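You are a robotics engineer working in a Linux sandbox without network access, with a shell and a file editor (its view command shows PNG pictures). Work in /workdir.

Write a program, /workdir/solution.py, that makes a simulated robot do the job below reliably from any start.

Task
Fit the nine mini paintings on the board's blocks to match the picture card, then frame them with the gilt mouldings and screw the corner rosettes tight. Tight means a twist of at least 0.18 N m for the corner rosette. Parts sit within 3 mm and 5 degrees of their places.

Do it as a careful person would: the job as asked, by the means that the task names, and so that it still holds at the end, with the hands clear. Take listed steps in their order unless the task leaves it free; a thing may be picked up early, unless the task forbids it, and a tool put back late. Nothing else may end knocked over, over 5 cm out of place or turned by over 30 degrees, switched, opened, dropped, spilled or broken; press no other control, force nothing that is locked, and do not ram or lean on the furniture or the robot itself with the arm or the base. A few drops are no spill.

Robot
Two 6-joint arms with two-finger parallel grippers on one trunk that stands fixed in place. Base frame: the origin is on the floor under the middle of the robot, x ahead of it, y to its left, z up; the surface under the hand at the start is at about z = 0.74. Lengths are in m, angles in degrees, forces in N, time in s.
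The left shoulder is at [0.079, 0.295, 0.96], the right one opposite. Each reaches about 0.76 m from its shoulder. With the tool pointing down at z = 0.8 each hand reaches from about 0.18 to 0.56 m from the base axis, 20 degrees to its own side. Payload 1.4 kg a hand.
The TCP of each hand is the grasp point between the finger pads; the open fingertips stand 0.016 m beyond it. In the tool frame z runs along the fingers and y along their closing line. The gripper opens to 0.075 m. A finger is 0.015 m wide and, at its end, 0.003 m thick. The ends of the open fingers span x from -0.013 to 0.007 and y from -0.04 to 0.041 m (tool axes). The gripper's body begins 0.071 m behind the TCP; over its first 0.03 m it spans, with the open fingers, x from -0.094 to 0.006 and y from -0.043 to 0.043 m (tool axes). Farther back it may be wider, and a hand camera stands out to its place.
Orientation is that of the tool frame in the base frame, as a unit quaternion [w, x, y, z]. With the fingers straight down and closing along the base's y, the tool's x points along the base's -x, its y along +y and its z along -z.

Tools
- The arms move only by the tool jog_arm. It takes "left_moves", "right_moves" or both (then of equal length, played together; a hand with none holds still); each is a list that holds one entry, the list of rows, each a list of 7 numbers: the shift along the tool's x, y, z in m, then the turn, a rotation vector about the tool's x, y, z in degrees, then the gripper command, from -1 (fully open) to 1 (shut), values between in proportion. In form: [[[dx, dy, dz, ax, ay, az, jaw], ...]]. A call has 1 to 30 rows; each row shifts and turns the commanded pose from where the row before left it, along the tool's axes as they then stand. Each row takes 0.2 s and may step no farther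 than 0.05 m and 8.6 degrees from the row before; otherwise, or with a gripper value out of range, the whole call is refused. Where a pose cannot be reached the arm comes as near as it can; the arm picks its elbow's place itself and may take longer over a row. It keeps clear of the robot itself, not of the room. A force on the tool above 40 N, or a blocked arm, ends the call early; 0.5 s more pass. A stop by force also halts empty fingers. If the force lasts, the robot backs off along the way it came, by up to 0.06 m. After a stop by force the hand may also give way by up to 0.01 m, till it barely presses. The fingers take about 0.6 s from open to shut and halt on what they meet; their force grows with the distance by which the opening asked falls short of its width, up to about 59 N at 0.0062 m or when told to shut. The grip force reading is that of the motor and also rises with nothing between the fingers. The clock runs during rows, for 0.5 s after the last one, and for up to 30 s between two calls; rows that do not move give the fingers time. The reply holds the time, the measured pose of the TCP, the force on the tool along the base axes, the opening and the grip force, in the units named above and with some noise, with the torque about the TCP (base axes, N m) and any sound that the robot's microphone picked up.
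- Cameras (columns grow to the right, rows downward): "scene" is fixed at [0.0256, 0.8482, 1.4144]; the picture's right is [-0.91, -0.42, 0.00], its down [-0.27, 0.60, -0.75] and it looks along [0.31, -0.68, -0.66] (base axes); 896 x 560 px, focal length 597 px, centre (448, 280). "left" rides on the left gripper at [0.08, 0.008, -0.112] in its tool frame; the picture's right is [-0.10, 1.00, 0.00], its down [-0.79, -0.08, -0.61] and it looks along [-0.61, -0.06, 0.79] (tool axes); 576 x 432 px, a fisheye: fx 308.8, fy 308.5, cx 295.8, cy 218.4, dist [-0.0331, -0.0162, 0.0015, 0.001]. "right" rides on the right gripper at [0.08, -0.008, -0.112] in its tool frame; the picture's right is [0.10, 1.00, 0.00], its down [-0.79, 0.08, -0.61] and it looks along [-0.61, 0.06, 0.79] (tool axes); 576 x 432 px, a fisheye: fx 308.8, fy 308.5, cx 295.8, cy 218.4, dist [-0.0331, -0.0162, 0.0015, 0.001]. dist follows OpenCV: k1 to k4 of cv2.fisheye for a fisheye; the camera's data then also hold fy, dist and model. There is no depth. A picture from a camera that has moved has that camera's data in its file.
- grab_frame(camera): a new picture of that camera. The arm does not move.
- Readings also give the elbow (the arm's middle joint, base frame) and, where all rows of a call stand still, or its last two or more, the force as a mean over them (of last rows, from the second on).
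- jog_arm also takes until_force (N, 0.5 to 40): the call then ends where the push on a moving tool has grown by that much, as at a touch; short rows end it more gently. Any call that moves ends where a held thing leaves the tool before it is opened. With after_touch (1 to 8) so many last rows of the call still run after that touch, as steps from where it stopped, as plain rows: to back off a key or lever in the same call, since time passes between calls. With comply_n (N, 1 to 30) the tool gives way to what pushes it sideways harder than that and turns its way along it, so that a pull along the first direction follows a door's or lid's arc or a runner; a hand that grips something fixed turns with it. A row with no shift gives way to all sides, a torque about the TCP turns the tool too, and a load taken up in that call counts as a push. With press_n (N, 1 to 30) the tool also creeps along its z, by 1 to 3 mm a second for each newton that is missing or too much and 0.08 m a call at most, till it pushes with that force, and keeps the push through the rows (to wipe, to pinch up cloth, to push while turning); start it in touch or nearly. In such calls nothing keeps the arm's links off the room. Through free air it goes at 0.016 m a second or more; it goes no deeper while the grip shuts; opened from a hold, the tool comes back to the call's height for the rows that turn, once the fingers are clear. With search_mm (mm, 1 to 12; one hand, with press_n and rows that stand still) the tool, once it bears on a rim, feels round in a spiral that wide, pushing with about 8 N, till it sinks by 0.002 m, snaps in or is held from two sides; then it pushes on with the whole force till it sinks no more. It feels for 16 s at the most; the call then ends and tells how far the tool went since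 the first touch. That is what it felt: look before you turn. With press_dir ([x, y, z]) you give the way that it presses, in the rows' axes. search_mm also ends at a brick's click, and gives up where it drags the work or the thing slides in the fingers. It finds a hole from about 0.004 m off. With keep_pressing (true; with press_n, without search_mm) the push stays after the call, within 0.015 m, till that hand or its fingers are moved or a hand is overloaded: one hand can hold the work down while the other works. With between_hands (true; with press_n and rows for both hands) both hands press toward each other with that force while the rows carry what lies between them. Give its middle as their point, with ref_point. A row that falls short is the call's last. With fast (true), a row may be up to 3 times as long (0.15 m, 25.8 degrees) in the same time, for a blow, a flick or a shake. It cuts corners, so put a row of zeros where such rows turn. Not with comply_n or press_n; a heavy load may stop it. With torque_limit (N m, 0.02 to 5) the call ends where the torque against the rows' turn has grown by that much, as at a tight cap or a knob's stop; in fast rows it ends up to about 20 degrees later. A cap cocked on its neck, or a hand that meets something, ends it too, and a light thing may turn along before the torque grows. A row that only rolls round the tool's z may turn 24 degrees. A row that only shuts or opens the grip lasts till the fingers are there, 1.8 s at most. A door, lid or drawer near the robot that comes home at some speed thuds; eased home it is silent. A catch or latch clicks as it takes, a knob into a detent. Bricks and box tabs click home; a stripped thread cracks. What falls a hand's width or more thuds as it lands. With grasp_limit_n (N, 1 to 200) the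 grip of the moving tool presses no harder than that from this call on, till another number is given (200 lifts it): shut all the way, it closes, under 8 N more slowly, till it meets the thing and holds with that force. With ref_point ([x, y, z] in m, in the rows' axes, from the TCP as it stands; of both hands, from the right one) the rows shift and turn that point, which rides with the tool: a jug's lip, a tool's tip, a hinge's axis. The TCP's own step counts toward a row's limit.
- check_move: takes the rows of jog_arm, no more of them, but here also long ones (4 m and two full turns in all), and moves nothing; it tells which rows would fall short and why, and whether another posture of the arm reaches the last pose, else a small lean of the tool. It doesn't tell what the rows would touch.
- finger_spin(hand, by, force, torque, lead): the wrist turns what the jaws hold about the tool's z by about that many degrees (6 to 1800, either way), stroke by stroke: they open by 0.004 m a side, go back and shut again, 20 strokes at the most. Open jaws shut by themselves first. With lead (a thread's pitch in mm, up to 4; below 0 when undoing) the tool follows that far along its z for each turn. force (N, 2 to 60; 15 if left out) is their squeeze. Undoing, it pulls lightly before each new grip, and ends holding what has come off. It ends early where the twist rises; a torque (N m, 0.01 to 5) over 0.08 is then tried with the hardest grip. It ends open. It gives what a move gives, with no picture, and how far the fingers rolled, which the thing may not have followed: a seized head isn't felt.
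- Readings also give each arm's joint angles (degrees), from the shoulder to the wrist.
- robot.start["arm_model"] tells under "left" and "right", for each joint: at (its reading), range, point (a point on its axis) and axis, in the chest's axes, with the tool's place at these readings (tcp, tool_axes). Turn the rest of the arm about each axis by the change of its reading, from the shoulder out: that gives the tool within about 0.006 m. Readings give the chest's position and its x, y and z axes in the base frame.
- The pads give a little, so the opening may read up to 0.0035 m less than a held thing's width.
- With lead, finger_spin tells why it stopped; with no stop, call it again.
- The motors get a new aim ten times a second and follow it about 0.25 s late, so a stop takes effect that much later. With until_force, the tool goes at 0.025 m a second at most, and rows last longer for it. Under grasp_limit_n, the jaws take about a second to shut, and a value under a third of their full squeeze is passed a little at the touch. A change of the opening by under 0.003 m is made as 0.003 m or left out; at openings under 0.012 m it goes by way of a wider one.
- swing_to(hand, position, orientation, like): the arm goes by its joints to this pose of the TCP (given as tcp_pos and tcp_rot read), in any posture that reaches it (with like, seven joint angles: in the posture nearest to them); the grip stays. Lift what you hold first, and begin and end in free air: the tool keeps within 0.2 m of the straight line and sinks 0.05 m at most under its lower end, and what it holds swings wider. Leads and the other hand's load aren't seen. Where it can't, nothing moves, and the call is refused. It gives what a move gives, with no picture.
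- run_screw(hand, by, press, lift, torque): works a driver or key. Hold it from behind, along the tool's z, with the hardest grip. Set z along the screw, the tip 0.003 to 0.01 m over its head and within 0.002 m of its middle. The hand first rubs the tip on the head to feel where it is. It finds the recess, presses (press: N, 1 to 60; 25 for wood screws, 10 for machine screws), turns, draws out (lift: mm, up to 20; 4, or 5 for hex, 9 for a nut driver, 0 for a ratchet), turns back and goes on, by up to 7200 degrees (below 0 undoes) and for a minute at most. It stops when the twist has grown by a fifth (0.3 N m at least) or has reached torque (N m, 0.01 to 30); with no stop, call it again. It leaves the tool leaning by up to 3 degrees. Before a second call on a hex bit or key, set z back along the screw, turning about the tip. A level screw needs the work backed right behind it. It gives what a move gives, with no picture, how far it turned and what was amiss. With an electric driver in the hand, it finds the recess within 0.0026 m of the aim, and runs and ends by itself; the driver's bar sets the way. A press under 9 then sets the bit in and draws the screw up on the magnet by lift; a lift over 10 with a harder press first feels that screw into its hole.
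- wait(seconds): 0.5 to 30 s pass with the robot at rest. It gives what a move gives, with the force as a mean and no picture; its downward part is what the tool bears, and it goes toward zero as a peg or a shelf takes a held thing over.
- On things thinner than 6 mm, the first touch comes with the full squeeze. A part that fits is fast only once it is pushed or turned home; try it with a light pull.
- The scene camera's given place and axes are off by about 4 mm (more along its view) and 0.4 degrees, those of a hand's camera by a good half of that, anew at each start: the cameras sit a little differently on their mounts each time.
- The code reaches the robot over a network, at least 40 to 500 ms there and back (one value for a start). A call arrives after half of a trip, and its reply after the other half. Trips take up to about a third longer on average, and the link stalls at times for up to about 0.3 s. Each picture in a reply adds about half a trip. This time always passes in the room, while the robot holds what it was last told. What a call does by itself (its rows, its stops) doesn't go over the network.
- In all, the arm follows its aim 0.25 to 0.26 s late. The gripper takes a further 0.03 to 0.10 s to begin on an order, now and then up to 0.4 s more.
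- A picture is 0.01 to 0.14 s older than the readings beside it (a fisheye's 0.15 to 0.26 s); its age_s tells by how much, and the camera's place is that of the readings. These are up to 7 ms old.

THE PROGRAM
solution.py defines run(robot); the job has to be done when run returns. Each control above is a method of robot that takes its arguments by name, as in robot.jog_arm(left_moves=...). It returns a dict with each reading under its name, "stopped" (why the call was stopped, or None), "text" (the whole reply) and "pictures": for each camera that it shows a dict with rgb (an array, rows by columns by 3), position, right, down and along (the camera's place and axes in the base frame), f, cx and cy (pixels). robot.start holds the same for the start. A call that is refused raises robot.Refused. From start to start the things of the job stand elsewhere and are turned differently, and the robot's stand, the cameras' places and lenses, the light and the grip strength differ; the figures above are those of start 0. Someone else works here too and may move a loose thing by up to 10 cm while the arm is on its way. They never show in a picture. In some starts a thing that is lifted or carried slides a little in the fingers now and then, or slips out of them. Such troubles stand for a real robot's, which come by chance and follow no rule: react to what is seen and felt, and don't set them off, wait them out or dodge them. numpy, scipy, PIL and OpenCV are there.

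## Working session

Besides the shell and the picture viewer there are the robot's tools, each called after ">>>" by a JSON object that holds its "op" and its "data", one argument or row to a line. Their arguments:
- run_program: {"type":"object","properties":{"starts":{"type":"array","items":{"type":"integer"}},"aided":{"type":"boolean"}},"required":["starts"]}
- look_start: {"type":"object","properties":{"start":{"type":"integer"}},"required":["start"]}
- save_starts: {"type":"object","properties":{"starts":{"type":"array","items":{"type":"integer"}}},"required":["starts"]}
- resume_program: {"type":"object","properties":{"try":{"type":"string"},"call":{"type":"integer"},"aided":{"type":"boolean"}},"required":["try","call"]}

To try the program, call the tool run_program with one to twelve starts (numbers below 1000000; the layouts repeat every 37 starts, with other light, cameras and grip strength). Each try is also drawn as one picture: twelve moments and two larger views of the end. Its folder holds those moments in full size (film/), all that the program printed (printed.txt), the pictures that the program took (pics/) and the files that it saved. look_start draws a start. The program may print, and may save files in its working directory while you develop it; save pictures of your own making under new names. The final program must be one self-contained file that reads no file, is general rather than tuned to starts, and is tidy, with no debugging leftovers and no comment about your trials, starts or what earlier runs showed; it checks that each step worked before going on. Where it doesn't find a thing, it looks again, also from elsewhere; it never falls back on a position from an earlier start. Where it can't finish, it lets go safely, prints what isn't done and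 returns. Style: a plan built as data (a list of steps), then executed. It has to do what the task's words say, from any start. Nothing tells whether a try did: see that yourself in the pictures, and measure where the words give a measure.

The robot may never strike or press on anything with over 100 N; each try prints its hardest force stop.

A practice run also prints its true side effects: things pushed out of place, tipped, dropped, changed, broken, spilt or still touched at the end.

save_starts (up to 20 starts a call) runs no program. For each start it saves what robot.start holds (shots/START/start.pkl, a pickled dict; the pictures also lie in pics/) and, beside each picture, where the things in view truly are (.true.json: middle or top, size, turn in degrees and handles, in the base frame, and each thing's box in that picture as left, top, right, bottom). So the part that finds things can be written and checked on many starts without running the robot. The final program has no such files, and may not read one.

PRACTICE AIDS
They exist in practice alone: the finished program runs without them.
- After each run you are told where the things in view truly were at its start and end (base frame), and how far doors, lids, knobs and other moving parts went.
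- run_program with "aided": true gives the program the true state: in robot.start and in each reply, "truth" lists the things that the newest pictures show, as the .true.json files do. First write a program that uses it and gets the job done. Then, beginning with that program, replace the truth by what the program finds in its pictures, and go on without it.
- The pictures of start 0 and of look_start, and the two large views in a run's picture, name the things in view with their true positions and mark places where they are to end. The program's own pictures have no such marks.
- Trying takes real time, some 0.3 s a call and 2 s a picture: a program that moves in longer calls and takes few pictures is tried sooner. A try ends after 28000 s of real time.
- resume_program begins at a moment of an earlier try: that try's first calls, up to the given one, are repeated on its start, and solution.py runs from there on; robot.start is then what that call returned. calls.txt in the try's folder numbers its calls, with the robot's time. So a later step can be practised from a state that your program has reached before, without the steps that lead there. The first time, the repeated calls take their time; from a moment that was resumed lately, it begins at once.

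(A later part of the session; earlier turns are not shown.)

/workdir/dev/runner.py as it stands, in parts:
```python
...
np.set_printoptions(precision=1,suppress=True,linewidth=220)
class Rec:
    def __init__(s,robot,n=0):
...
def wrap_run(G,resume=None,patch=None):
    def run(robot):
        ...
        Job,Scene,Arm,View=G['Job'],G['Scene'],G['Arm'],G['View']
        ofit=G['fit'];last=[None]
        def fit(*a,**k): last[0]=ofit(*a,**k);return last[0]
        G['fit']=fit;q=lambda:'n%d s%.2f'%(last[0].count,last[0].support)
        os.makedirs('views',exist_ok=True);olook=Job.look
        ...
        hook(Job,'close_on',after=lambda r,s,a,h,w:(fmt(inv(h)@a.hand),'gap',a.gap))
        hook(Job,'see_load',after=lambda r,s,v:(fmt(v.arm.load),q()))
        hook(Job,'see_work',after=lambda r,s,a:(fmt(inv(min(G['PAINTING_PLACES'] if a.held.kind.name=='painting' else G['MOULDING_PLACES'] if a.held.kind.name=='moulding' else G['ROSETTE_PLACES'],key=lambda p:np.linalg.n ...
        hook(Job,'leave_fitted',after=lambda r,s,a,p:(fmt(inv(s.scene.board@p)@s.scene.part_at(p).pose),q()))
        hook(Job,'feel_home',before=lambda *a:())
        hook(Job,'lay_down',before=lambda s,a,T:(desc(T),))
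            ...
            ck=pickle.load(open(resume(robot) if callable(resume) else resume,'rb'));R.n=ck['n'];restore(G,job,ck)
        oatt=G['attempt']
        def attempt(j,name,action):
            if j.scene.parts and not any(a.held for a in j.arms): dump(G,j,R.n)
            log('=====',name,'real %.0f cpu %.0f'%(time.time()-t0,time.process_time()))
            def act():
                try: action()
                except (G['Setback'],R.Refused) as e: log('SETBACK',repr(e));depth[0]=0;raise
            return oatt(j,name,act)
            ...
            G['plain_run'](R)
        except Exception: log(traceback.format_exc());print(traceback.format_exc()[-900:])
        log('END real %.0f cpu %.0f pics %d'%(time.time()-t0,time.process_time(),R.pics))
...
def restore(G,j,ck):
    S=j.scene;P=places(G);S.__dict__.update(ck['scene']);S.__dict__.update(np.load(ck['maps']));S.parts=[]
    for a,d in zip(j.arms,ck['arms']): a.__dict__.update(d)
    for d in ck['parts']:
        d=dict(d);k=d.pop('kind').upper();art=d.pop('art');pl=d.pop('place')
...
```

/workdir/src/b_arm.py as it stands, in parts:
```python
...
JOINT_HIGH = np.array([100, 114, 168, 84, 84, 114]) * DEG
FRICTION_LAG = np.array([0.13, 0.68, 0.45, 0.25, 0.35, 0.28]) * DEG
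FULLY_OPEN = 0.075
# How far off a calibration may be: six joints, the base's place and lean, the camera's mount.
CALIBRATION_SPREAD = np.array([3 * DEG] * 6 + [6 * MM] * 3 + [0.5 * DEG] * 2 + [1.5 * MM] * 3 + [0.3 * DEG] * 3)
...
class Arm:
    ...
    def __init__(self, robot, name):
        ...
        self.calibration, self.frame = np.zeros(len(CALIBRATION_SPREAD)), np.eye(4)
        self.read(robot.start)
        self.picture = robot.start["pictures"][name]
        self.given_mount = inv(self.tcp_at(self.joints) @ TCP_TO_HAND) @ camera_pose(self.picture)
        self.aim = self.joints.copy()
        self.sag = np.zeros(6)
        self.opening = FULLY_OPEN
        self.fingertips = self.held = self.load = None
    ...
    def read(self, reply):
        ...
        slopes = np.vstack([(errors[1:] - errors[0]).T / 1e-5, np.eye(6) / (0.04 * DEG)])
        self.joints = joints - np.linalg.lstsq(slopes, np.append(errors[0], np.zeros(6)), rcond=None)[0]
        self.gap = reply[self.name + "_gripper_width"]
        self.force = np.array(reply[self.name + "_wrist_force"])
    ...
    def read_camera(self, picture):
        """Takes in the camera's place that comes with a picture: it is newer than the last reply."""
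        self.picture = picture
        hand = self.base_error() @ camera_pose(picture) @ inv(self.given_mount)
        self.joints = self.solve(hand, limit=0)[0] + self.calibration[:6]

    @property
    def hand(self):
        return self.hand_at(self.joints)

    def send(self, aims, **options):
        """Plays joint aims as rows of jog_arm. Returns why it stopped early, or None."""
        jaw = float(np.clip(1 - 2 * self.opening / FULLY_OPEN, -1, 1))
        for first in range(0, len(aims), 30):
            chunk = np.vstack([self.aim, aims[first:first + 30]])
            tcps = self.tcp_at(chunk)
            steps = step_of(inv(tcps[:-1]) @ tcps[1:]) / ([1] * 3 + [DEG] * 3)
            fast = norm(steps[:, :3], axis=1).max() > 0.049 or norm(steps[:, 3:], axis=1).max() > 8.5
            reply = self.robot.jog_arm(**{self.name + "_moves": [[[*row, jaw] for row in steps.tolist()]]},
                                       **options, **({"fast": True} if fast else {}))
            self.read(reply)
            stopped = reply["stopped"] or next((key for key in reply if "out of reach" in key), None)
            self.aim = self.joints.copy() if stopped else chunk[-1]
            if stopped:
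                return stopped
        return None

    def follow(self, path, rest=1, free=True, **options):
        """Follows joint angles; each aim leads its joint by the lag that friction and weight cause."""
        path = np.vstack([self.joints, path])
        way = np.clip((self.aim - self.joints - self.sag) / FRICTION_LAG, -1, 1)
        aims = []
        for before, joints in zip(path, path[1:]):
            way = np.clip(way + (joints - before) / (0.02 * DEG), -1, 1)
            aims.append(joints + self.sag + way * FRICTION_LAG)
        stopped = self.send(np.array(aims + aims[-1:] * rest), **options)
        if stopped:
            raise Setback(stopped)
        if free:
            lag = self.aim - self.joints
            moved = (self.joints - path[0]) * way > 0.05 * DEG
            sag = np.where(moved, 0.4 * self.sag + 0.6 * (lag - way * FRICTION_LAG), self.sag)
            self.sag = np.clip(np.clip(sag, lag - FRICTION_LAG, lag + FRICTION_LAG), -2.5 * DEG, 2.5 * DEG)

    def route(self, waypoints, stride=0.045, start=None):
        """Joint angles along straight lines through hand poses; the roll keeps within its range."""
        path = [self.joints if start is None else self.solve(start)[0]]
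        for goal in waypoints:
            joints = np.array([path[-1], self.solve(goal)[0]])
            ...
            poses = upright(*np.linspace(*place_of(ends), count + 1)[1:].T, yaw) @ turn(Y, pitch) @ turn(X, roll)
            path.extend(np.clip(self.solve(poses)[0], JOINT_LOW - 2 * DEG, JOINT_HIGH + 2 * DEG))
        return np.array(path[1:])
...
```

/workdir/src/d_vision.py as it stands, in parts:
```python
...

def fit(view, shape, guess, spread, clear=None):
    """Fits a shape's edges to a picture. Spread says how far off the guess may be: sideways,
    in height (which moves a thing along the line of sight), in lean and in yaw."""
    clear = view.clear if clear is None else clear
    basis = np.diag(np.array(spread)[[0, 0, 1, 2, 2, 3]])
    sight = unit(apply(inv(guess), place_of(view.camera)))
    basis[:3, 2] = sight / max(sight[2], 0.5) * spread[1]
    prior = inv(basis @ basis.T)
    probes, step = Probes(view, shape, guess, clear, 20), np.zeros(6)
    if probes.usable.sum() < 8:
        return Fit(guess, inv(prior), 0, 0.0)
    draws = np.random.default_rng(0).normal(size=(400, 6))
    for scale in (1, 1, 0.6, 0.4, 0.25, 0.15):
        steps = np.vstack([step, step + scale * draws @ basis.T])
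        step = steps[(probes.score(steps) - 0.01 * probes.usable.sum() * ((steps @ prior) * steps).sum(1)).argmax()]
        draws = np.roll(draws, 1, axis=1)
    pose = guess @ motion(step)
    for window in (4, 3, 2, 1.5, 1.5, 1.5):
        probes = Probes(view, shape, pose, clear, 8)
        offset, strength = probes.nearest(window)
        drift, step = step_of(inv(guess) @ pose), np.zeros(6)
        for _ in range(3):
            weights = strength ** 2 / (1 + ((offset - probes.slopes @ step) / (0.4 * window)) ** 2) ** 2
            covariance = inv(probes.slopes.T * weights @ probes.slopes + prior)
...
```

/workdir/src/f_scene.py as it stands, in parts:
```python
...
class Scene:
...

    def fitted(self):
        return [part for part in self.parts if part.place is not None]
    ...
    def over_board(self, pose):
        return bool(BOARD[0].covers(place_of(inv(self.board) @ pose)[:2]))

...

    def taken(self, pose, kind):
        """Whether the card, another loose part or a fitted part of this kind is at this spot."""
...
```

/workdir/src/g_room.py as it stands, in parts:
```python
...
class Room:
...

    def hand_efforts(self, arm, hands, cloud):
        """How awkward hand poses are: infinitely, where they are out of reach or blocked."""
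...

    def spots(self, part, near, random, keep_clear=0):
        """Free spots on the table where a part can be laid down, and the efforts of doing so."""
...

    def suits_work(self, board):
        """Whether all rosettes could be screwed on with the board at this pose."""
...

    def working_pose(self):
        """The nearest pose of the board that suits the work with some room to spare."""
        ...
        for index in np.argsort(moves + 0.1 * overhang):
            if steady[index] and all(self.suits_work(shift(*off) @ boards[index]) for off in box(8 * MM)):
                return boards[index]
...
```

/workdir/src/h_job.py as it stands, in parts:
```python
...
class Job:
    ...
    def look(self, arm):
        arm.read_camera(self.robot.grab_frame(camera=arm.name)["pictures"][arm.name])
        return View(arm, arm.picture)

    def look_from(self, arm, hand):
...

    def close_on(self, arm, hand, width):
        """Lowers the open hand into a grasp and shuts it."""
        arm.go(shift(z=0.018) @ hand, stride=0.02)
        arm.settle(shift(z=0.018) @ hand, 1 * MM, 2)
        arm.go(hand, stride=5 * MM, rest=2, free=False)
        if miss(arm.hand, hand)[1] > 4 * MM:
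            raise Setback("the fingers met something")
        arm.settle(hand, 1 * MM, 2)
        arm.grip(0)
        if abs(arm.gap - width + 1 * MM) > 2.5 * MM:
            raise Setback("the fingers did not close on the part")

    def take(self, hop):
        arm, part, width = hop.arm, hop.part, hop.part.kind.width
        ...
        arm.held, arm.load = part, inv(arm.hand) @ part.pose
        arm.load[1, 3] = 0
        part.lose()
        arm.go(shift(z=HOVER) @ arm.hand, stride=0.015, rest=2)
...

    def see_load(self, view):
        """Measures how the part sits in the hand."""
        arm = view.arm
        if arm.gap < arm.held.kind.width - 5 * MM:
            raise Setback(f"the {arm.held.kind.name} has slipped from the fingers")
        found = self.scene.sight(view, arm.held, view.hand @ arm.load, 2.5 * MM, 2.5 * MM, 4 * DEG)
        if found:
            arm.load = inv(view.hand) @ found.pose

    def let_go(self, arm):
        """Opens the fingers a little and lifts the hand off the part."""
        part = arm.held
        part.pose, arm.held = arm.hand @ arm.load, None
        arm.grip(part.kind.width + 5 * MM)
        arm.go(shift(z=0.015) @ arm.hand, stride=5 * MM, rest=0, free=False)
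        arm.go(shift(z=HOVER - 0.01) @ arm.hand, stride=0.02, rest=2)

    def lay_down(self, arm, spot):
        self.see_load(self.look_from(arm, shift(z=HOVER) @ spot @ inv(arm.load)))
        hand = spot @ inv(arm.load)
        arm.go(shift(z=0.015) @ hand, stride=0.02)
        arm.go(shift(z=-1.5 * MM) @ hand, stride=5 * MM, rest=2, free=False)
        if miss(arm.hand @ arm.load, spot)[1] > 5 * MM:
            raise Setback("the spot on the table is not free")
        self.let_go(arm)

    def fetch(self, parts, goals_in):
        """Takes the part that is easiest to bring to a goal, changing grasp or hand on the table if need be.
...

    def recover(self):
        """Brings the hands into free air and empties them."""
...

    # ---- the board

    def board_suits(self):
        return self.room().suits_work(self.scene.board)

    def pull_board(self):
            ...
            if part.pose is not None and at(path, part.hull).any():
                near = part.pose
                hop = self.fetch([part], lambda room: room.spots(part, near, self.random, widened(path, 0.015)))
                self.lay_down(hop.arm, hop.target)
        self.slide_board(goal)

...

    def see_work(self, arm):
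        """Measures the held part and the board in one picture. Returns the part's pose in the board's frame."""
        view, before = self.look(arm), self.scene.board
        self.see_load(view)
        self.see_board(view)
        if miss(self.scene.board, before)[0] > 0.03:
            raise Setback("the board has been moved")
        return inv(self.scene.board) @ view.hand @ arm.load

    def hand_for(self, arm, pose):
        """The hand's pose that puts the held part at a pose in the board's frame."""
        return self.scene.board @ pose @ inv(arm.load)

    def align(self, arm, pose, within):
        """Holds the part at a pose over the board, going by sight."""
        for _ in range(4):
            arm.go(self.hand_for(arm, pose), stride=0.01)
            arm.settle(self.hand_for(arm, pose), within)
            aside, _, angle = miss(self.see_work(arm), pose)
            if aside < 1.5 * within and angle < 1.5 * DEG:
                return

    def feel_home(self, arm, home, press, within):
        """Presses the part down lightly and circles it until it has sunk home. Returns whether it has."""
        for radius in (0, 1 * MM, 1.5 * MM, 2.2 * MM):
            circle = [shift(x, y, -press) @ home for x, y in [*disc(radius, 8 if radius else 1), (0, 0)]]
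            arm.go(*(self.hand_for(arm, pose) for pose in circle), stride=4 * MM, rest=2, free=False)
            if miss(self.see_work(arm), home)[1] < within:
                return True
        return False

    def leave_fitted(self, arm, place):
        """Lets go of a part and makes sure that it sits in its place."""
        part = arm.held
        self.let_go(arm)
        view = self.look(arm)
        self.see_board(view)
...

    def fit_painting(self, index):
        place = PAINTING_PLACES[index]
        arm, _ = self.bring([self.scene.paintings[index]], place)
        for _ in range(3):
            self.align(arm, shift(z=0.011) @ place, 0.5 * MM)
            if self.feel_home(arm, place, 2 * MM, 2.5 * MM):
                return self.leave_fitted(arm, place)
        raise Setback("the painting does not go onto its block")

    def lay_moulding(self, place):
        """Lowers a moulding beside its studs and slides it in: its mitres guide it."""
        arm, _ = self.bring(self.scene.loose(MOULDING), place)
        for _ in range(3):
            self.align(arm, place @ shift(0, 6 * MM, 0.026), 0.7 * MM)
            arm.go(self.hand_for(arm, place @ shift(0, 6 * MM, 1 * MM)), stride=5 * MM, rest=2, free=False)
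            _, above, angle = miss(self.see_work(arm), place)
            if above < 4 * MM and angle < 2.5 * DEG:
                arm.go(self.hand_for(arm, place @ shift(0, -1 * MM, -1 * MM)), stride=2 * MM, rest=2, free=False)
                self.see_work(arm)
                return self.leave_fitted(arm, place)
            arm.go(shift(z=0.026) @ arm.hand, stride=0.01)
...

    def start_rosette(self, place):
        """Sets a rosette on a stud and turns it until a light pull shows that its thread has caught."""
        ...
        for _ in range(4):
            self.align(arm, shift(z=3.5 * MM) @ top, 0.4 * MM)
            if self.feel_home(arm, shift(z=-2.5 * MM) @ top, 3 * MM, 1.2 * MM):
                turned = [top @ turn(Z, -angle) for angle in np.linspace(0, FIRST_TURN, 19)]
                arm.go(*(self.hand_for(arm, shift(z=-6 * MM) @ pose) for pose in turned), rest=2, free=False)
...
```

```bash
cd /workdir; python - <<'EOF'
import re
def sub(f,a,b,n=1):
    s=open(f).read();assert s.count(a)>=1,(f,a);open(f,'w').write(s.replace(a,b) if n==0 else s.replace(a,b,n))
f='src/b_arm.py'
sub(f,'''FRICTION_LAG = np.array([0.13, 0.68, 0.45, 0.25, 0.35, 0.28]) * DEG
''','''BACKLASH = np.array([0.145, 0.058, 0.056, 0.02, 0.07, 0.048]) * DEG
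FRICTION_LAG = np.array([0.08, 0.64, 0.32, 0.12, 0.2, 0.17]) * DEG + BACKLASH
''')
sub(f,'''        self.read(robot.start)
        self.picture = robot.start["pictures"][name]
        self.given_mount = inv(self.tcp_at(self.joints) @ TCP_TO_HAND) @ camera_pose(self.picture)
        self.aim = self.joints.copy()
        self.sag = np.zeros(6)
''','''        self.joints, self.sag = np.zeros(6), np.zeros(6)
        self.read(robot.start)
        self.aim = self.motors
        self.given_mount = inv(self.tcp_at(self.motors) @ TCP_TO_HAND) @ camera_pose(robot.start["pictures"][name])
''')
sub(f,'''        self.joints = joints - np.linalg.lstsq(slopes, np.append(errors[0], np.zeros(6)), rcond=None)[0]
''','''        self.set_motors(joints - np.linalg.lstsq(slopes, np.append(errors[0], np.zeros(6)), rcond=None)[0])
''')
sub(f,'''        self.picture = picture
        hand = self.base_error() @ camera_pose(picture) @ inv(self.given_mount)
        self.joints = self.solve(hand, limit=0)[0] + self.calibration[:6]
''','''        hand = self.base_error() @ camera_pose(picture) @ inv(self.given_mount)
        self.set_motors(self.solve(hand, limit=0)[0] + self.calibration[:6])

    def set_motors(self, angles):
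        """The joints trail their motors by the play in their gears."""
        self.motors, self.joints = angles, np.clip(self.joints, angles - BACKLASH, angles + BACKLASH)
''')
s=open(f).read()
i=s.index('    def send(self');j=s.index('    def route(self')
s=s[:i]+'''    def send(self, aims, **options):
        """Plays joint aims as rows of jog_arm. Returns why it stopped early, or None."""
        jaw = float(np.clip(1 - 2 * self.opening / FULLY_OPEN, -1, 1))
        for first in range(0, len(aims), 30):
            chunk = np.vstack([self.aim, aims[first:first + 30]])
            tcps = self.tcp_at(chunk)
            steps = step_of(inv(tcps[:-1]) @ tcps[1:]) / ([1] * 3 + [DEG] * 3)
            fast = norm(steps[:, :3], axis=1).max() > 0.049 or norm(steps[:, 3:], axis=1).max() > 8.5
            reply = self.robot.jog_arm(**{self.name + "_moves": [[[*row, jaw] for row in steps.tolist()]]},
                                       **options, **({"fast": True} if fast else {}))
            self.read(reply)
            stopped = reply["stopped"] or next((key for key in reply if "out of reach" in key), None)
            self.aim = self.motors if stopped else chunk[-1]
            if stopped:
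                return stopped
        return None

    def follow(self, path, rest=1, free=True, **options):
        """Follows joint angles; each aim leads its joint by the lag that friction and weight cause.
        In free air, the lag that remains corrects the guess of what the weight does."""
        path = np.vstack([self.joints, path])
        way = np.clip((self.aim - self.joints - self.sag) / FRICTION_LAG, -1, 1)
        aims = []
        for before, joints in zip(path, path[1:]):
            way = np.clip(way + (joints - before) / (0.05 * DEG), -1, 1)
            aims.append(np.clip(joints + self.sag + way * FRICTION_LAG, JOINT_LOW - 3 * DEG, JOINT_HIGH + 3 * DEG))
            if free:
                self.joints = np.clip(self.joints, joints - 0.5 * DEG, joints + 0.5 * DEG)
        stopped = self.send(np.array(aims + aims[-1:] * rest), **options)
        if stopped:
            raise Setback(stopped)
        if free and self.joints[2] > STEADY_ELBOW:
            lag = self.aim - self.joints
            moved = (self.joints - path[0]) * way > 0.05 * DEG
            sag = np.where(moved, (self.sag + lag - way * FRICTION_LAG) / 2, self.sag)
            self.sag = np.clip(np.clip(sag, lag - 1.3 * FRICTION_LAG, lag + 1.3 * FRICTION_LAG), -2 * DEG, 2 * DEG)

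'''+s[j:]
s=s.replace("FULLY_OPEN = 0.075\n","STEADY_ELBOW = 35 * DEG\nFULLY_OPEN = 0.075\n")
s=s.replace("JOINT_LOW - 2 * DEG, JOINT_HIGH + 2 * DEG))","JOINT_LOW - DEG, JOINT_HIGH + DEG))")
open(f,'w').write(s)

f='src/d_vision.py'
s=open(f).read()
i=s.index('def fit(view');j=s.index('    prior = inv(basis')
s=s[:i]+'''def fit(view, shape, guess, spread, clear=None):
    """Fits the edges of a lying shape to a picture. Spread says how far off the guess may be:
    sideways, in height (which moves a thing along the line of sight), in lean and in yaw."""
    basis = np.diag(np.array(spread)[[0, 0, 1, 2, 2, 3]])
    sight = unit(apply(inv(guess), place_of(view.camera)))
    basis[:3, 2] = sight / max(sight[2], 0.5) * spread[1]
    return fit_within(view, shape, guess, basis, view.clear if clear is None else clear)


def fit_held(view, shape, load, slide, swing):
    """Fits a shape that the fingers hold: it may have slid along their faces and swung about their closing line."""
    pitch = np.arctan2(load[0, 2], load[2, 2])
    heading = np.round(yaw_of(turn(Y, -pitch) @ load) / QUARTER) * QUARTER
    load = shift(load[0, 3], 0, load[2, 3]) @ turn(Y, pitch) @ turn(Z, heading)
    pinch = inv(load) @ shift(z=PINCH)
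    axes = pinch[:3, :3]
    basis = np.block([[axes, np.cross(place_of(pinch), axes.T).T], [0 * axes, axes]])
    return fit_within(view, shape, view.hand @ load, basis * (slide, 0.4 * MM, 0.6 * slide, 0.4 * DEG, swing, 0.4 * DEG), view.clear)


def fit_within(view, shape, guess, basis, clear):
    """Fits a shape's edges to a picture; the basis holds the likely errors of the guess as its columns."""
'''+s[j:]
open(f,'w').write(s)
EOF
grep -n "out of reach\|would meet" runs/018_start2/trace.txt | cut -c1-260 | awk '{k=substr($0,20,70); if(c[k]++<2) print}' | head -12; grep -n "stopped" runs/018_start2/trace.txt | cut -c1-260 | awk '{k=substr($0,20,50); if(c[k]++<1) print}' | head -8
```

```text
436: 951 1253.2     ! jog_arm [('stopped', None), ('right hand out of reach, approached as far as the arm can', "row 2 (row 2: the arm would meet the robot's body; short by 0.003 m and 0.0 degrees)")]
437: 951 1253.2  SETBACK Setback('right hand out of reach, approached as far as the arm can')
475:1028 1346.2     ! jog_arm [('stopped', None), ('right hand out of reach, approached as far as the arm can', "row 10 (row 10: the arm would meet the robot's body; short by 0.006 m and 0.0 degrees)")]
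476:1028 1346.2  SETBACK Setback('right hand out of reach, approached as far as the arm can')
558:1182 1534.1     ! jog_arm [('stopped', 'stopped in row 3 (right hand): the force on the tool passed its limit at 55 N (the readings are from after the stop); the commanded pose is now the measured one'), ('right hand out of reach, approached as far as the 
436: 951 1253.2     ! jog_arm [('stopped', None), ('right hand out of reach, approached as far as the arm can', "row 2 (row 2: the arm would meet the robot's body; short by 0.003 m and 0.0 degrees)")]
455: 991 1300.5     ! jog_arm [('stopped', 'stopped in row 5 (right hand): the force on the tool passed its limit at 46 N (the readings are from after the stop); the commanded pose is now the measured one')]
456: 991 1300.5  SETBACK Setback('stopped in row 5 (right hand): the force on the tool passed its limit at 46 N (the readings are from after the stop); the commanded pose is now the measured one')
471:1021 1336.9     ! jog_arm [('stopped', 'stopped in row 3 (right hand): the force on the tool passed its limit at 55 N (the readings are from after the stop); the commanded pose is now the measured one')]
472:1021 1336.9  SETBACK Setback('stopped in row 3 (right hand): the force on the tool passed its limit at 55 N (the readings are from after the stop); the commanded pose is now the measured one')
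480:1037 1356.7     ! jog_arm [('stopped', 'stopped in row 2 (right hand): the force on the tool passed its limit at 40 N (the readings are from after the stop); the commanded pose is now the measured one')]
481:1037 1356.7  SETBACK Setback('stopped in row 2 (right hand): the force on the tool passed its limit at 40 N (the readings are from after the stop); the commanded pose is now the measured one')
492:1057 1380.4     ! jog_arm [('stopped', 'stopped in row 4 (right hand): the force on the tool passed its limit at 43 N (the readings are from after the stop); the commanded pose is now the measured one')]
```

```bash
cd /workdir; cat > dev/ed.py <<'EOF'
def sub(f,a,b):
    f='/workdir/'+f;s=open(f).read();assert s.count(a)==1,(f,s.count(a),a);open(f,'w').write(s.replace(a,b))
def span(f,a,b,new):
    """replace from the start of a up to (not including) b; b None = end"""
    f='/workdir/'+f;s=open(f).read();assert s.count(a)==1,(f,s.count(a),a);i=s.index(a);j=len(s) if b is None else s.index(b,i+1);open(f,'w').write(s[:i]+new+s[j:])
EOF
cd dev; python - <<'EOF'
from ed import *
f='src/g_room.py'
span(f,'    def hand_efforts','    def spots','''    def hand_efforts(self, arm, hands, cloud, spare=2 * MM):
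        """How awkward hand poses are: infinitely, where they are blocked or lack that much reach to spare."""
        efforts = np.full(hands.shape[:-2], np.inf)
        usable = arm.reaches(hands, spare) & arm.reaches(shift(z=HOVER) @ hands, spare - 4 * MM)
        hands = hands[usable]
        points = apply(hands, cloud)
        strain = np.interp(arm.solve(hands)[1], (0, 0.012, 0.03), (2, 0.7, 0)) + 0.4 * ~arm.reaches(hands, 15 * MM)
        efforts[usable] = np.where(self.meets(points, 0) | arm.meets_body(hands, cloud), np.inf,
                                   1.5 * self.meets(points, CLOSE) + strain)
        return efforts

    def efforts(self, kind, poses, fingers=True, spare=2 * MM):
        """The effort of each grasp, by each arm, on a part at each pose; the fingers' ends may be left out."""
        cloud = hand_cloud(kind.width + 4 * MM)
        cloud = cloud if fingers else cloud[cloud[:, 2] > 0.025]
        efforts = np.stack([self.hand_efforts(arm, poses[:, None] @ kind.grasps, cloud, spare) for arm in self.arms], 1)
        return efforts + ((kind.grips[2] - 10) / 50) ** 2

    def fitting(self, kind, pose, spare=8 * MM):
        """The poses in which a part fits a place, and the efforts of putting it there."""
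        _, offset, tilt = kind.grips
        poses = pose @ (HEADINGS if kind is ROSETTE else turn(Z, np.zeros(1)))
        efforts = self.efforts(kind, poses, False, spare) + ((tilt - 10) / 25) ** 2
        if kind is ROSETTE:
            efforts = np.mean([np.roll(efforts, step, 0) for step in range(round(FIRST_TURN / DEG / 15) + 1)], 0)
        suitable = (offset == kind.offsets[0]) & (abs(tilt) <= (10 if kind is ROSETTE else 30))
        return poses, np.where(suitable, efforts, np.inf)

''')
span(f,'    def suits_work','    def working_pose','''    def suits_work(self, board, spare):
        """Whether the frame could be fitted with the board at this pose, with some reach to spare."""
        return all(np.isfinite(self.fitting(kind, board @ place, spare)[1]).any()
                   for kind, places in ((ROSETTE, ROSETTE_PLACES), (MOULDING, MOULDING_PLACES)) for place in places)

''')
sub(f,"self.suits_work(shift(*off) @ boards[index]) for off in box(8 * MM))","self.suits_work(shift(*off) @ boards[index], 0.022) for off in box(7 * MM))")

f='src/f_scene.py'
sub(f,'''    def fitted(self):''','''    def strays(self):
        """The loose parts that lie on the board."""
        return [part for part in self.loose() if part.pose is not None and self.over_board(part.pose)]

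    def fitted(self):''')
sub(f,"return bool(BOARD[0].covers(place_of(inv(self.board) @ pose)[:2]))","return bool(BOARD[0].covers(place_of(inv(self.board) @ pose)[:2], 5 * MM))")

f='src/h_job.py'
sub(f,'''        arm.read_camera(self.robot.grab_frame(camera=arm.name)["pictures"][arm.name])
        return View(arm, arm.picture)
''','''        if arm.joints[2] < STEADY_ELBOW:
            arm.read(self.robot.wait(seconds=1))
        picture = self.robot.grab_frame(camera=arm.name)["pictures"][arm.name]
        arm.read_camera(picture)
        return View(arm, picture)
''')
span(f,'    def close_on','    def take','''    def close_on(self, arm, hand, width):
        """Lowers the open hand into a grasp and shuts it."""
        arm.go(shift(z=0.018) @ hand, stride=0.02)
        arm.settle(shift(z=0.018) @ hand, 1.5 * MM, 3)
        arm.go(hand, stride=5 * MM, rest=2, free=False)
        if miss(arm.hand, hand)[1] > 5 * MM:
            raise Setback("the fingers met something")
        arm.settle(hand, 1.5 * MM, 3)
        arm.grip(0)
        if abs(arm.gap - width + 1 * MM) > 2.5 * MM:
            raise Setback("the fingers did not close on the part")

''')
sub(f,'''        arm.load[1, 3] = 0
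''','')
span(f,'    def see_load','    def let_go','''    def see_load(self, view):
        """Measures how the part sits in the hand. Returns whether the picture shows that."""
        arm, part = view.arm, view.arm.held
        if arm.gap < part.kind.width - 5 * MM:
            raise Setback(f"the {part.kind.name} has slipped from the fingers")
        found = fit_held(view, part.shape, arm.load, 1.5 * MM, 1 * DEG if part.kind is MOULDING else 3 * DEG)
        if found.support < 0.85:
            moved = fit_held(view, part.shape, arm.load, 6 * MM, 12 * DEG)
            moved = fit_held(view, part.shape, inv(view.hand) @ moved.pose, 1.5 * MM, 3 * DEG)
            found = moved if moved.support > found.support + 0.1 else found
        if found.support > 0.6:
            arm.load = inv(view.hand) @ found.pose
        return found.support > 0.6

''')
span(f,'    def lay_down','    def fetch','''    def lay_down(self, arm, spot):
        """Sets the held part down; if it has swung in the fingers, the table sets it level again."""
        tipped = lean_of(arm.hand @ arm.load) > 12 * DEG
        level = arm.hand @ inv(levelled(arm.hand @ arm.load))
        ...

''' if False else '''    def lay_down(self, arm, spot):
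        self.see_load(self.look_from(arm, shift(z=HOVER) @ spot @ inv(arm.load)))
        hand = spot @ inv(arm.load)
        arm.go(shift(z=0.015) @ hand, stride=0.02)
        arm.go(shift(z=-1.5 * MM) @ hand, stride=5 * MM, rest=2, free=False)
        if miss(arm.hand @ arm.load, spot)[1] > 6 * MM:
            raise Setback("the spot on the table is not free")
        self.let_go(arm)

''')
span(f,'    def recover','    # ---- the board','''    def withdraw(self, arm):
        """Lifts a hand into free air, or, where the robot's body is in the way, up and away from that."""
        try:
            arm.go(raised(arm.hand, TABLE + 0.07), stride=0.015, free=False)
        except Setback:
            arm.go(shift(0.05, 0, 0.04) @ arm.hand, stride=0.1, free=False)

    def recover(self):
        """Brings the hands into free air and empties them."""
        for arm in self.arms:
            arm.read(self.robot.wait(seconds=0.5))
            if arm.held and arm.gap < arm.held.kind.width - 5 * MM:
                arm.held.lose(arm.hand @ arm.load)
                arm.held = None
            if not arm.held and arm.opening < arm.gap - 2 * MM:
                arm.grip(arm.gap + 6 * MM)
            self.withdraw(arm)
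            if arm.held:
                self.see_load(self.look(arm))
                spots, _ = self.room().spots(arm.held, arm.hand, self.random)
                hands = spots @ inv(arm.load)
                efforts = self.room().hand_efforts(arm, hands, hand_cloud(arm.gap + 6 * MM))
                efforts += norm(arm.solve(hands)[0] - arm.joints, axis=1) / 2
                if np.isinf(efforts.min()):
                    raise Setback(f"there is no spot for the {arm.held.kind.name}")
                self.lay_down(arm, spots[efforts.argmin()])

    def find_lost(self):
        self.find(next(part for part in self.scene.loose() if part.pose is None))

    def put_aside(self, part, keep_clear=0):
        near = part.pose
        hop = self.fetch([part], lambda room: room.spots(part, near, self.random, keep_clear))
        self.lay_down(hop.arm, hop.target)

    def clear_board(self):
        self.put_aside(self.scene.strays()[0])

''')
sub(f,"return self.room().suits_work(self.scene.board)","return self.room().suits_work(self.scene.board, 0.01 if self.scene.fitted() else 0.018)")
sub(f,'''                near = part.pose
                hop = self.fetch([part], lambda room: room.spots(part, near, self.random, widened(path, 0.015)))
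                self.lay_down(hop.arm, hop.target)
''','''                self.put_aside(part, widened(path, 0.015))
''')
span(f,'    def see_work','    def hand_for','''    def see_work(self, arm):
        """Measures the held part and the board in one picture. Returns the part's pose in the board's frame."""
        view, before, load = self.look(arm), self.scene.board, arm.load
        self.see_load(view)
        self.see_board(view)
        if miss(self.scene.board, before)[0] > 0.03:
            raise Setback("the board has been moved")
        if lean_of(inv(load) @ arm.load) > 10 * DEG:
            raise Setback(f"the {arm.held.kind.name} has swung in the fingers")
        return inv(self.scene.board) @ view.hand @ arm.load

''')
span(f,'    def align','    def leave_fitted','''    def align(self, arm, pose, within):
        """Holds the part at a pose over the board, going by sight."""
        for _ in range(3):
            arm.go(self.hand_for(arm, pose), stride=0.01)
            arm.settle(self.hand_for(arm, pose), within, 3)
            aside, above, angle = miss(self.see_work(arm), pose)
            if aside < 1.5 * within and abs(above) < 2.5 * MM and angle < 1.5 * DEG:
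                return

    def steer(self, arm, pose, arrived, tries):
        """Slides the held part toward a pose by sight; the aim leads it ever more against friction,
        and hunts about if that does not do. Returns whether it has arrived."""
        lead = np.zeros(2)
        for count in range(tries):
            hunt = self.random.normal(0, 1.2 * MM, 2) * (count > 2)
            arm.go(self.hand_for(arm, pose @ shift(*lead + hunt)), stride=4 * MM, rest=2, free=False)
            seen = self.see_work(arm)
            if arrived(seen):
                return True
            lead = np.clip(lead - place_of(inv(pose) @ seen)[:2], -7 * MM, 7 * MM)
        return False

''')
span(f,'    def fit_painting','    def start_rosette','''    def fit_painting(self, index):
        place = PAINTING_PLACES[index]
        arm, _ = self.bring([self.scene.paintings[index]], place)
        for _ in range(3):
            self.align(arm, shift(z=0.012) @ place, 0.8 * MM)
            if self.steer(arm, place, lambda seen: miss(seen, place)[1] < 3 * MM, 6):
                return self.leave_fitted(arm, place)
        raise Setback("the painting does not go onto its block")

    def lay_moulding(self, place):
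        """Lowers a moulding beside its studs and slides it in: its mitres guide it."""
        arm, _ = self.bring(self.scene.loose(MOULDING), place)
        beside = place @ shift(0, 0.011)
        self.align(arm, shift(z=0.032) @ beside, 1.5 * MM)
        self.align(arm, shift(z=6 * MM) @ beside, 1 * MM)
        if not self.steer(arm, shift(z=-1.5 * MM) @ place, lambda seen: (inv(place) @ seen)[1, 3] < 0.8 * MM, 8):
            raise Setback("the moulding does not go between its studs")
        self.leave_fitted(arm, place)

''')
sub(f,'''            self.align(arm, shift(z=3.5 * MM) @ top, 0.4 * MM)
            if self.feel_home(arm, shift(z=-2.5 * MM) @ top, 3 * MM, 1.2 * MM):
''','''            self.align(arm, shift(z=4 * MM) @ top, 0.6 * MM)
            if self.steer(arm, shift(z=-5.5 * MM) @ top, lambda seen: miss(seen, top)[1] < -1.5 * MM, 6):
''')
f='src/i_plan.py'
span(f,'    plan = [Step(0','    return plan','''    plan = [Step(0, "read the card and find the parts", job.survey, lambda: scene.parts),
            Step(1, "find lost parts", job.find_lost, lambda: all(part.pose is not None for part in scene.parts)),
            Step(2, "clear the board", job.clear_board, lambda: not scene.strays()),
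            Step(3, "bring the board within reach", job.pull_board, job.board_suits)]
    plan += [Step(4, f"fit painting {index + 1}", partial(job.fit_painting, index), partial(scene.part_at, place))
             for index, place in enumerate(PAINTING_PLACES)]
    plan += [Step(5, f"lay moulding {index + 1}", partial(job.lay_moulding, place), partial(scene.part_at, place))
             for index, place in enumerate(MOULDING_PLACES)]
    plan += [Step(6, f"start rosette {index + 1}", partial(job.start_rosette, place), partial(scene.part_at, place))
             for index, place in enumerate(ROSETTE_PLACES)]
''')
span(f,'def execute','def run','''def execute(job, plan):
    while (step := next_step(plan)) and step.tries < MOST_TRIES:
        job.doubt, step.tries = 0.5 * step.tries, step.tries + 1
        if not attempt(job, step.name, step.action) and not any(attempt(job, "recover", job.recover) for _ in range(5)):
            break


''')
f='dev/runner.py'
sub(f,'''        ofit=G['fit'];last=[None]
        def fit(*a,**k): last[0]=ofit(*a,**k);return last[0]
        G['fit']=fit;''','''        ofit=G['fit_within'];last=[None]
        def fit(*a,**k): last[0]=ofit(*a,**k);return last[0]
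        G['fit_within']=fit;''')
sub(f,"hook(Job,'feel_home',before=lambda *a:())","hook(Job,'steer',before=lambda *a:(),after=lambda r,*a:(r,))")
sub(f,"hook(Job,'see_load',after=lambda r,s,v:(fmt(v.arm.load),q()))","hook(Job,'see_load',after=lambda r,s,v:(fmt(v.arm.load)[[0,1,2]],'p%.1f'%(np.arctan2(v.arm.load[0,2],v.arm.load[2,2])/DEG),r,q()))")
sub(f,"    for a,d in zip(j.arms,ck['arms']): a.__dict__.update(d)\n","    for a,d in zip(j.arms,ck['arms']): a.__dict__.update(d)\n")
sub(f,"            log('=====',name,","            if len(bad)>LIMIT[0] and name not in('recover','clear the hands'): raise Stop()\n            log('=====',name,")
sub(f,"log('SETBACK',repr(e));","log('SETBACK',repr(e));bad.append(e);")
sub(f,"        oatt=G['attempt']\n","        oatt=G['attempt'];bad=[];LIMIT=G.setdefault('LIMIT',[10])\n")
sub(f,"        except Exception: log(","        except Stop: log('STOPPED');print('dev stop')\n        except Exception: log(")
sub(f,"class Rec:","class Stop(Exception): pass\nclass Rec:")
EOF
cat > t19.py <<'EOF'
from rv import *
import time
j=job_at('018_start27',463);S=j.scene
for a in j.arms: a.calibration*=0;a.frame=np.eye(4)
S.parts=[];S.card_relief*=0
for yaw in (0,-12,-23,20):
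  print('yaw',yaw)
  for y in np.arange(-.08,.17,.04):
    o=''
    for x in np.arange(.31,.45,.01):
        S.board=upright(x,y,TABLE,yaw*DEG);R=j.room()
        o+='%3d'%max([m for m in(10,18,22,30,40) if R.suits_work(S.board,m*MM)] or [0])
    print('%5.2f'%y,o)
EOF
time python t19.py
```

```text
yaw 0
-0.08   0  0  0  0  0 22 22 10  0  0  0  0  0  0  0
-0.04   0  0  0  0  0 40 40 30 22 10  0  0  0  0  0
 0.00   0  0  0  0  0 40 40 40 40 30 22 10  0  0  0
 0.04   0  0  0  0  0 40 40 30 22 10  0  0  0  0  0
 0.08   0  0  0  0  0 22 22 10  0  0  0  0  0  0  0
 0.12   0  0  0  0  0 10  0  0  0  0  0  0  0  0  0
 0.16   0  0  0  0  0 22 22 18 10  0  0  0  0  0  0
yaw -12
-0.08   0  0  0  0  0  0  0  0  0  0  0  0  0  0  0
-0.04   0  0  0  0  0  0 10  0  0  0  0  0  0  0  0
 0.00   0  0  0  0  0  0  0 18 10  0  0  0  0  0  0
 0.04   0  0  0  0  0  0  0 30 22 10  0  0  0  0  0
 0.08   0  0  0  0  0  0  0 22 22 22 18  0  0  0  0
 0.12   0  0  0  0  0  0  0 10 10  0  0  0  0  0  0
 0.16   0  0  0  0  0  0  0 30 18 10  0  0  0  0  0
yaw -23
-0.08   0  0  0  0  0  0  0  0  0  0  0  0  0  0  0
-0.04   0  0  0  0  0  0  0  0  0  0  0  0  0  0  0
 0.00   0  0  0  0  0  0  0  0  0  0  0  0  0  0  0
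 0.04   0  0  0  0  0  0  0  0  0  0  0  0  0  0  0
 0.08   0  0  0  0  0  0  0  0  0  0  0  0  0  0  0
 0.12   0  0  0  0  0  0  0  0  0 18  0  0  0  0  0
 0.16   0  0  0  0  0  0  0  0 22 22 10  0  0  0  0
yaw 20
-0.08   0  0  0  0  0  0  0  0  0 10  0  0  0  0  0
-0.04   0  0  0  0  0  0  0  0  0  0  0  0  0  0  0
 0.00   0  0  0  0  0  0  0  0  0  0  0  0  0  0  0
 0.04   0  0  0  0  0  0  0  0  0  0  0  0  0  0  0
 0.08   0  0  0  0  0  0  0  0  0  0  0  0  0  0  0
 0.12   0  0  0  0  0  0  0  0  0  0  0  0  0  0  0
 0.16   0  0  0  0  0  0  0  0  0  0  0  0  0  0  0
real	0m30.761s
user	0m30.599s
sys	0m0.104s
```

```bash
cd /workdir/dev; python - <<'EOF'
from ed import *
f='src/g_room.py'
span(f,'    def suits_work',None,'''    def framing_effort(self, board, spare):
        """The effort of fitting the frame with the board at this pose, with some reach to spare."""
        return sum(self.fitting(kind, board @ place, spare)[1].min()
                   for kind, places in ((ROSETTE, ROSETTE_PLACES), (MOULDING, MOULDING_PLACES)) for place in places)

    def working_pose(self):
        """The pose of the board in front of the robot at which the hands can best work on it."""
        boards = upright(*np.array(list(product(np.arange(0.35, 0.425, 0.01), (-0.02, 0, 0.02)))).T, TABLE, 0)
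        efforts = [sum(self.framing_effort(shift(x) @ board, 0.02) for x in (-8 * MM, 8 * MM)) for board in boards]
        efforts += 3 * at(self.scene.off_table, apply(boards, BOARD[0].hull * 0.85)).mean(1)
        if np.isinf(efforts.min()):
            raise Setback("no place for the board is within reach")
        return boards[efforts.argmin()]
''')
f='src/h_job.py'
sub(f,"return self.room().suits_work(self.scene.board, 0.01 if self.scene.fitted() else 0.018)","return np.isfinite(self.room().framing_effort(self.scene.board, 0.01 if self.scene.fitted() else 0.022))")
EOF
cat > t19.py <<'EOF'
from rv import *
import time
for d in('018_start27','018_start2'):
    j=job_at(d,70);S=j.scene;R=j.room();t=time.time();print(fmt(R.working_pose()),time.time()-t)
    for y in (-.02,0,.02): print([round(R.framing_effort(upright(x,y,TABLE,0),.02),2) for x in np.arange(.35,.425,.01)])
    B=upright(.385,0,TABLE,0)
    for p in ROSETTE_PLACES:
        T,E=R.fitting(ROSETTE,B@p,.02);print(fmt(B@p)[:2])
        T=B@p@HEADINGS;E=R.efforts(ROSETTE,T,False,.02)
        for a in (0,1):
            for g in (1,2):
                if np.isfinite(E[:,a,g]).any(): print('  ',a,TILTS[g],''.join('.' if np.isinf(e) else str(min(9,int(e*5))) for e in np.roll(E[:,a,g],12)))
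EOF
time python t19.py
```

```text
[380.   0. 740.   0.   0.   0.] 1.5455741882324219
[np.float64(inf), np.float64(0.4), np.float64(0.2), np.float64(0.0), np.float64(0.14), np.float64(0.2), np.float64(0.42), np.float64(inf)]
[np.float64(inf), np.float64(0.4), np.float64(0.2), np.float64(0.0), np.float64(0.0), np.float64(0.2), np.float64(inf), np.float64(inf)]
[np.float64(0.4), np.float64(0.4), np.float64(0.2), np.float64(0.0), np.float64(0.0), np.float64(inf), np.float64(inf), np.float64(inf)]
[499.7 114.7]
   0 0 ...00000......00000.....
   0 10 ....00000000000000......
[270.3 114.7]
   0 0 .....0000000000000......
   0 10 ....0000000000000.......
   1 0 .........00000.....0....
   1 10 .........000000000000..0
[ 270.3 -114.7]
   0 0 .....01...000000........
   0 10 .....0000000.000........
   1 0 .......00000000000000...
   1 10 ........000000000000000.
[ 499.7 -114.7]
   1 0 ......0000........0000..
   1 10 .......00000000000000...
[380.  20. 740.   0.   0.   0.] 1.3429181575775146
[np.float64(inf), np.float64(0.2), np.float64(0.2), np.float64(0.0), np.float64(0.13), np.float64(0.2), np.float64(inf), np.float64(inf)]
[np.float64(inf), np.float64(0.2), np.float64(0.2), np.float64(0.0), np.float64(0.09), np.float64(0.2), np.float64(inf), np.float64(inf)]
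[np.float64(inf), np.float64(0.2), np.float64(0.2), np.float64(0.0), np.float64(0.0), np.float64(inf), np.float64(inf), np.float64(inf)]
[499.7 114.7]
   0 0 ...00000......00000.....
   0 10 ....00000000000000......
[270.3 114.7]
   0 0 .....0000000000000......
   0 10 .....0000000..000.......
   1 0 .........00000.....0....
   1 10 .........000000000000..0
[ 270.3 -114.7]
   0 0 .....01...000000........
   0 10 .....000000...00........
   1 0 .......0000000000000....
   1 10 ........0000000000000...
[ 499.7 -114.7]
   1 0 ......0000........000...
   1 10 ......000000000000000...
real	0m5.152s
user	0m5.218s
sys	0m0.115s
```

```bash
cd /workdir; python dev/build.py dev
```

```text
1586 lines
```

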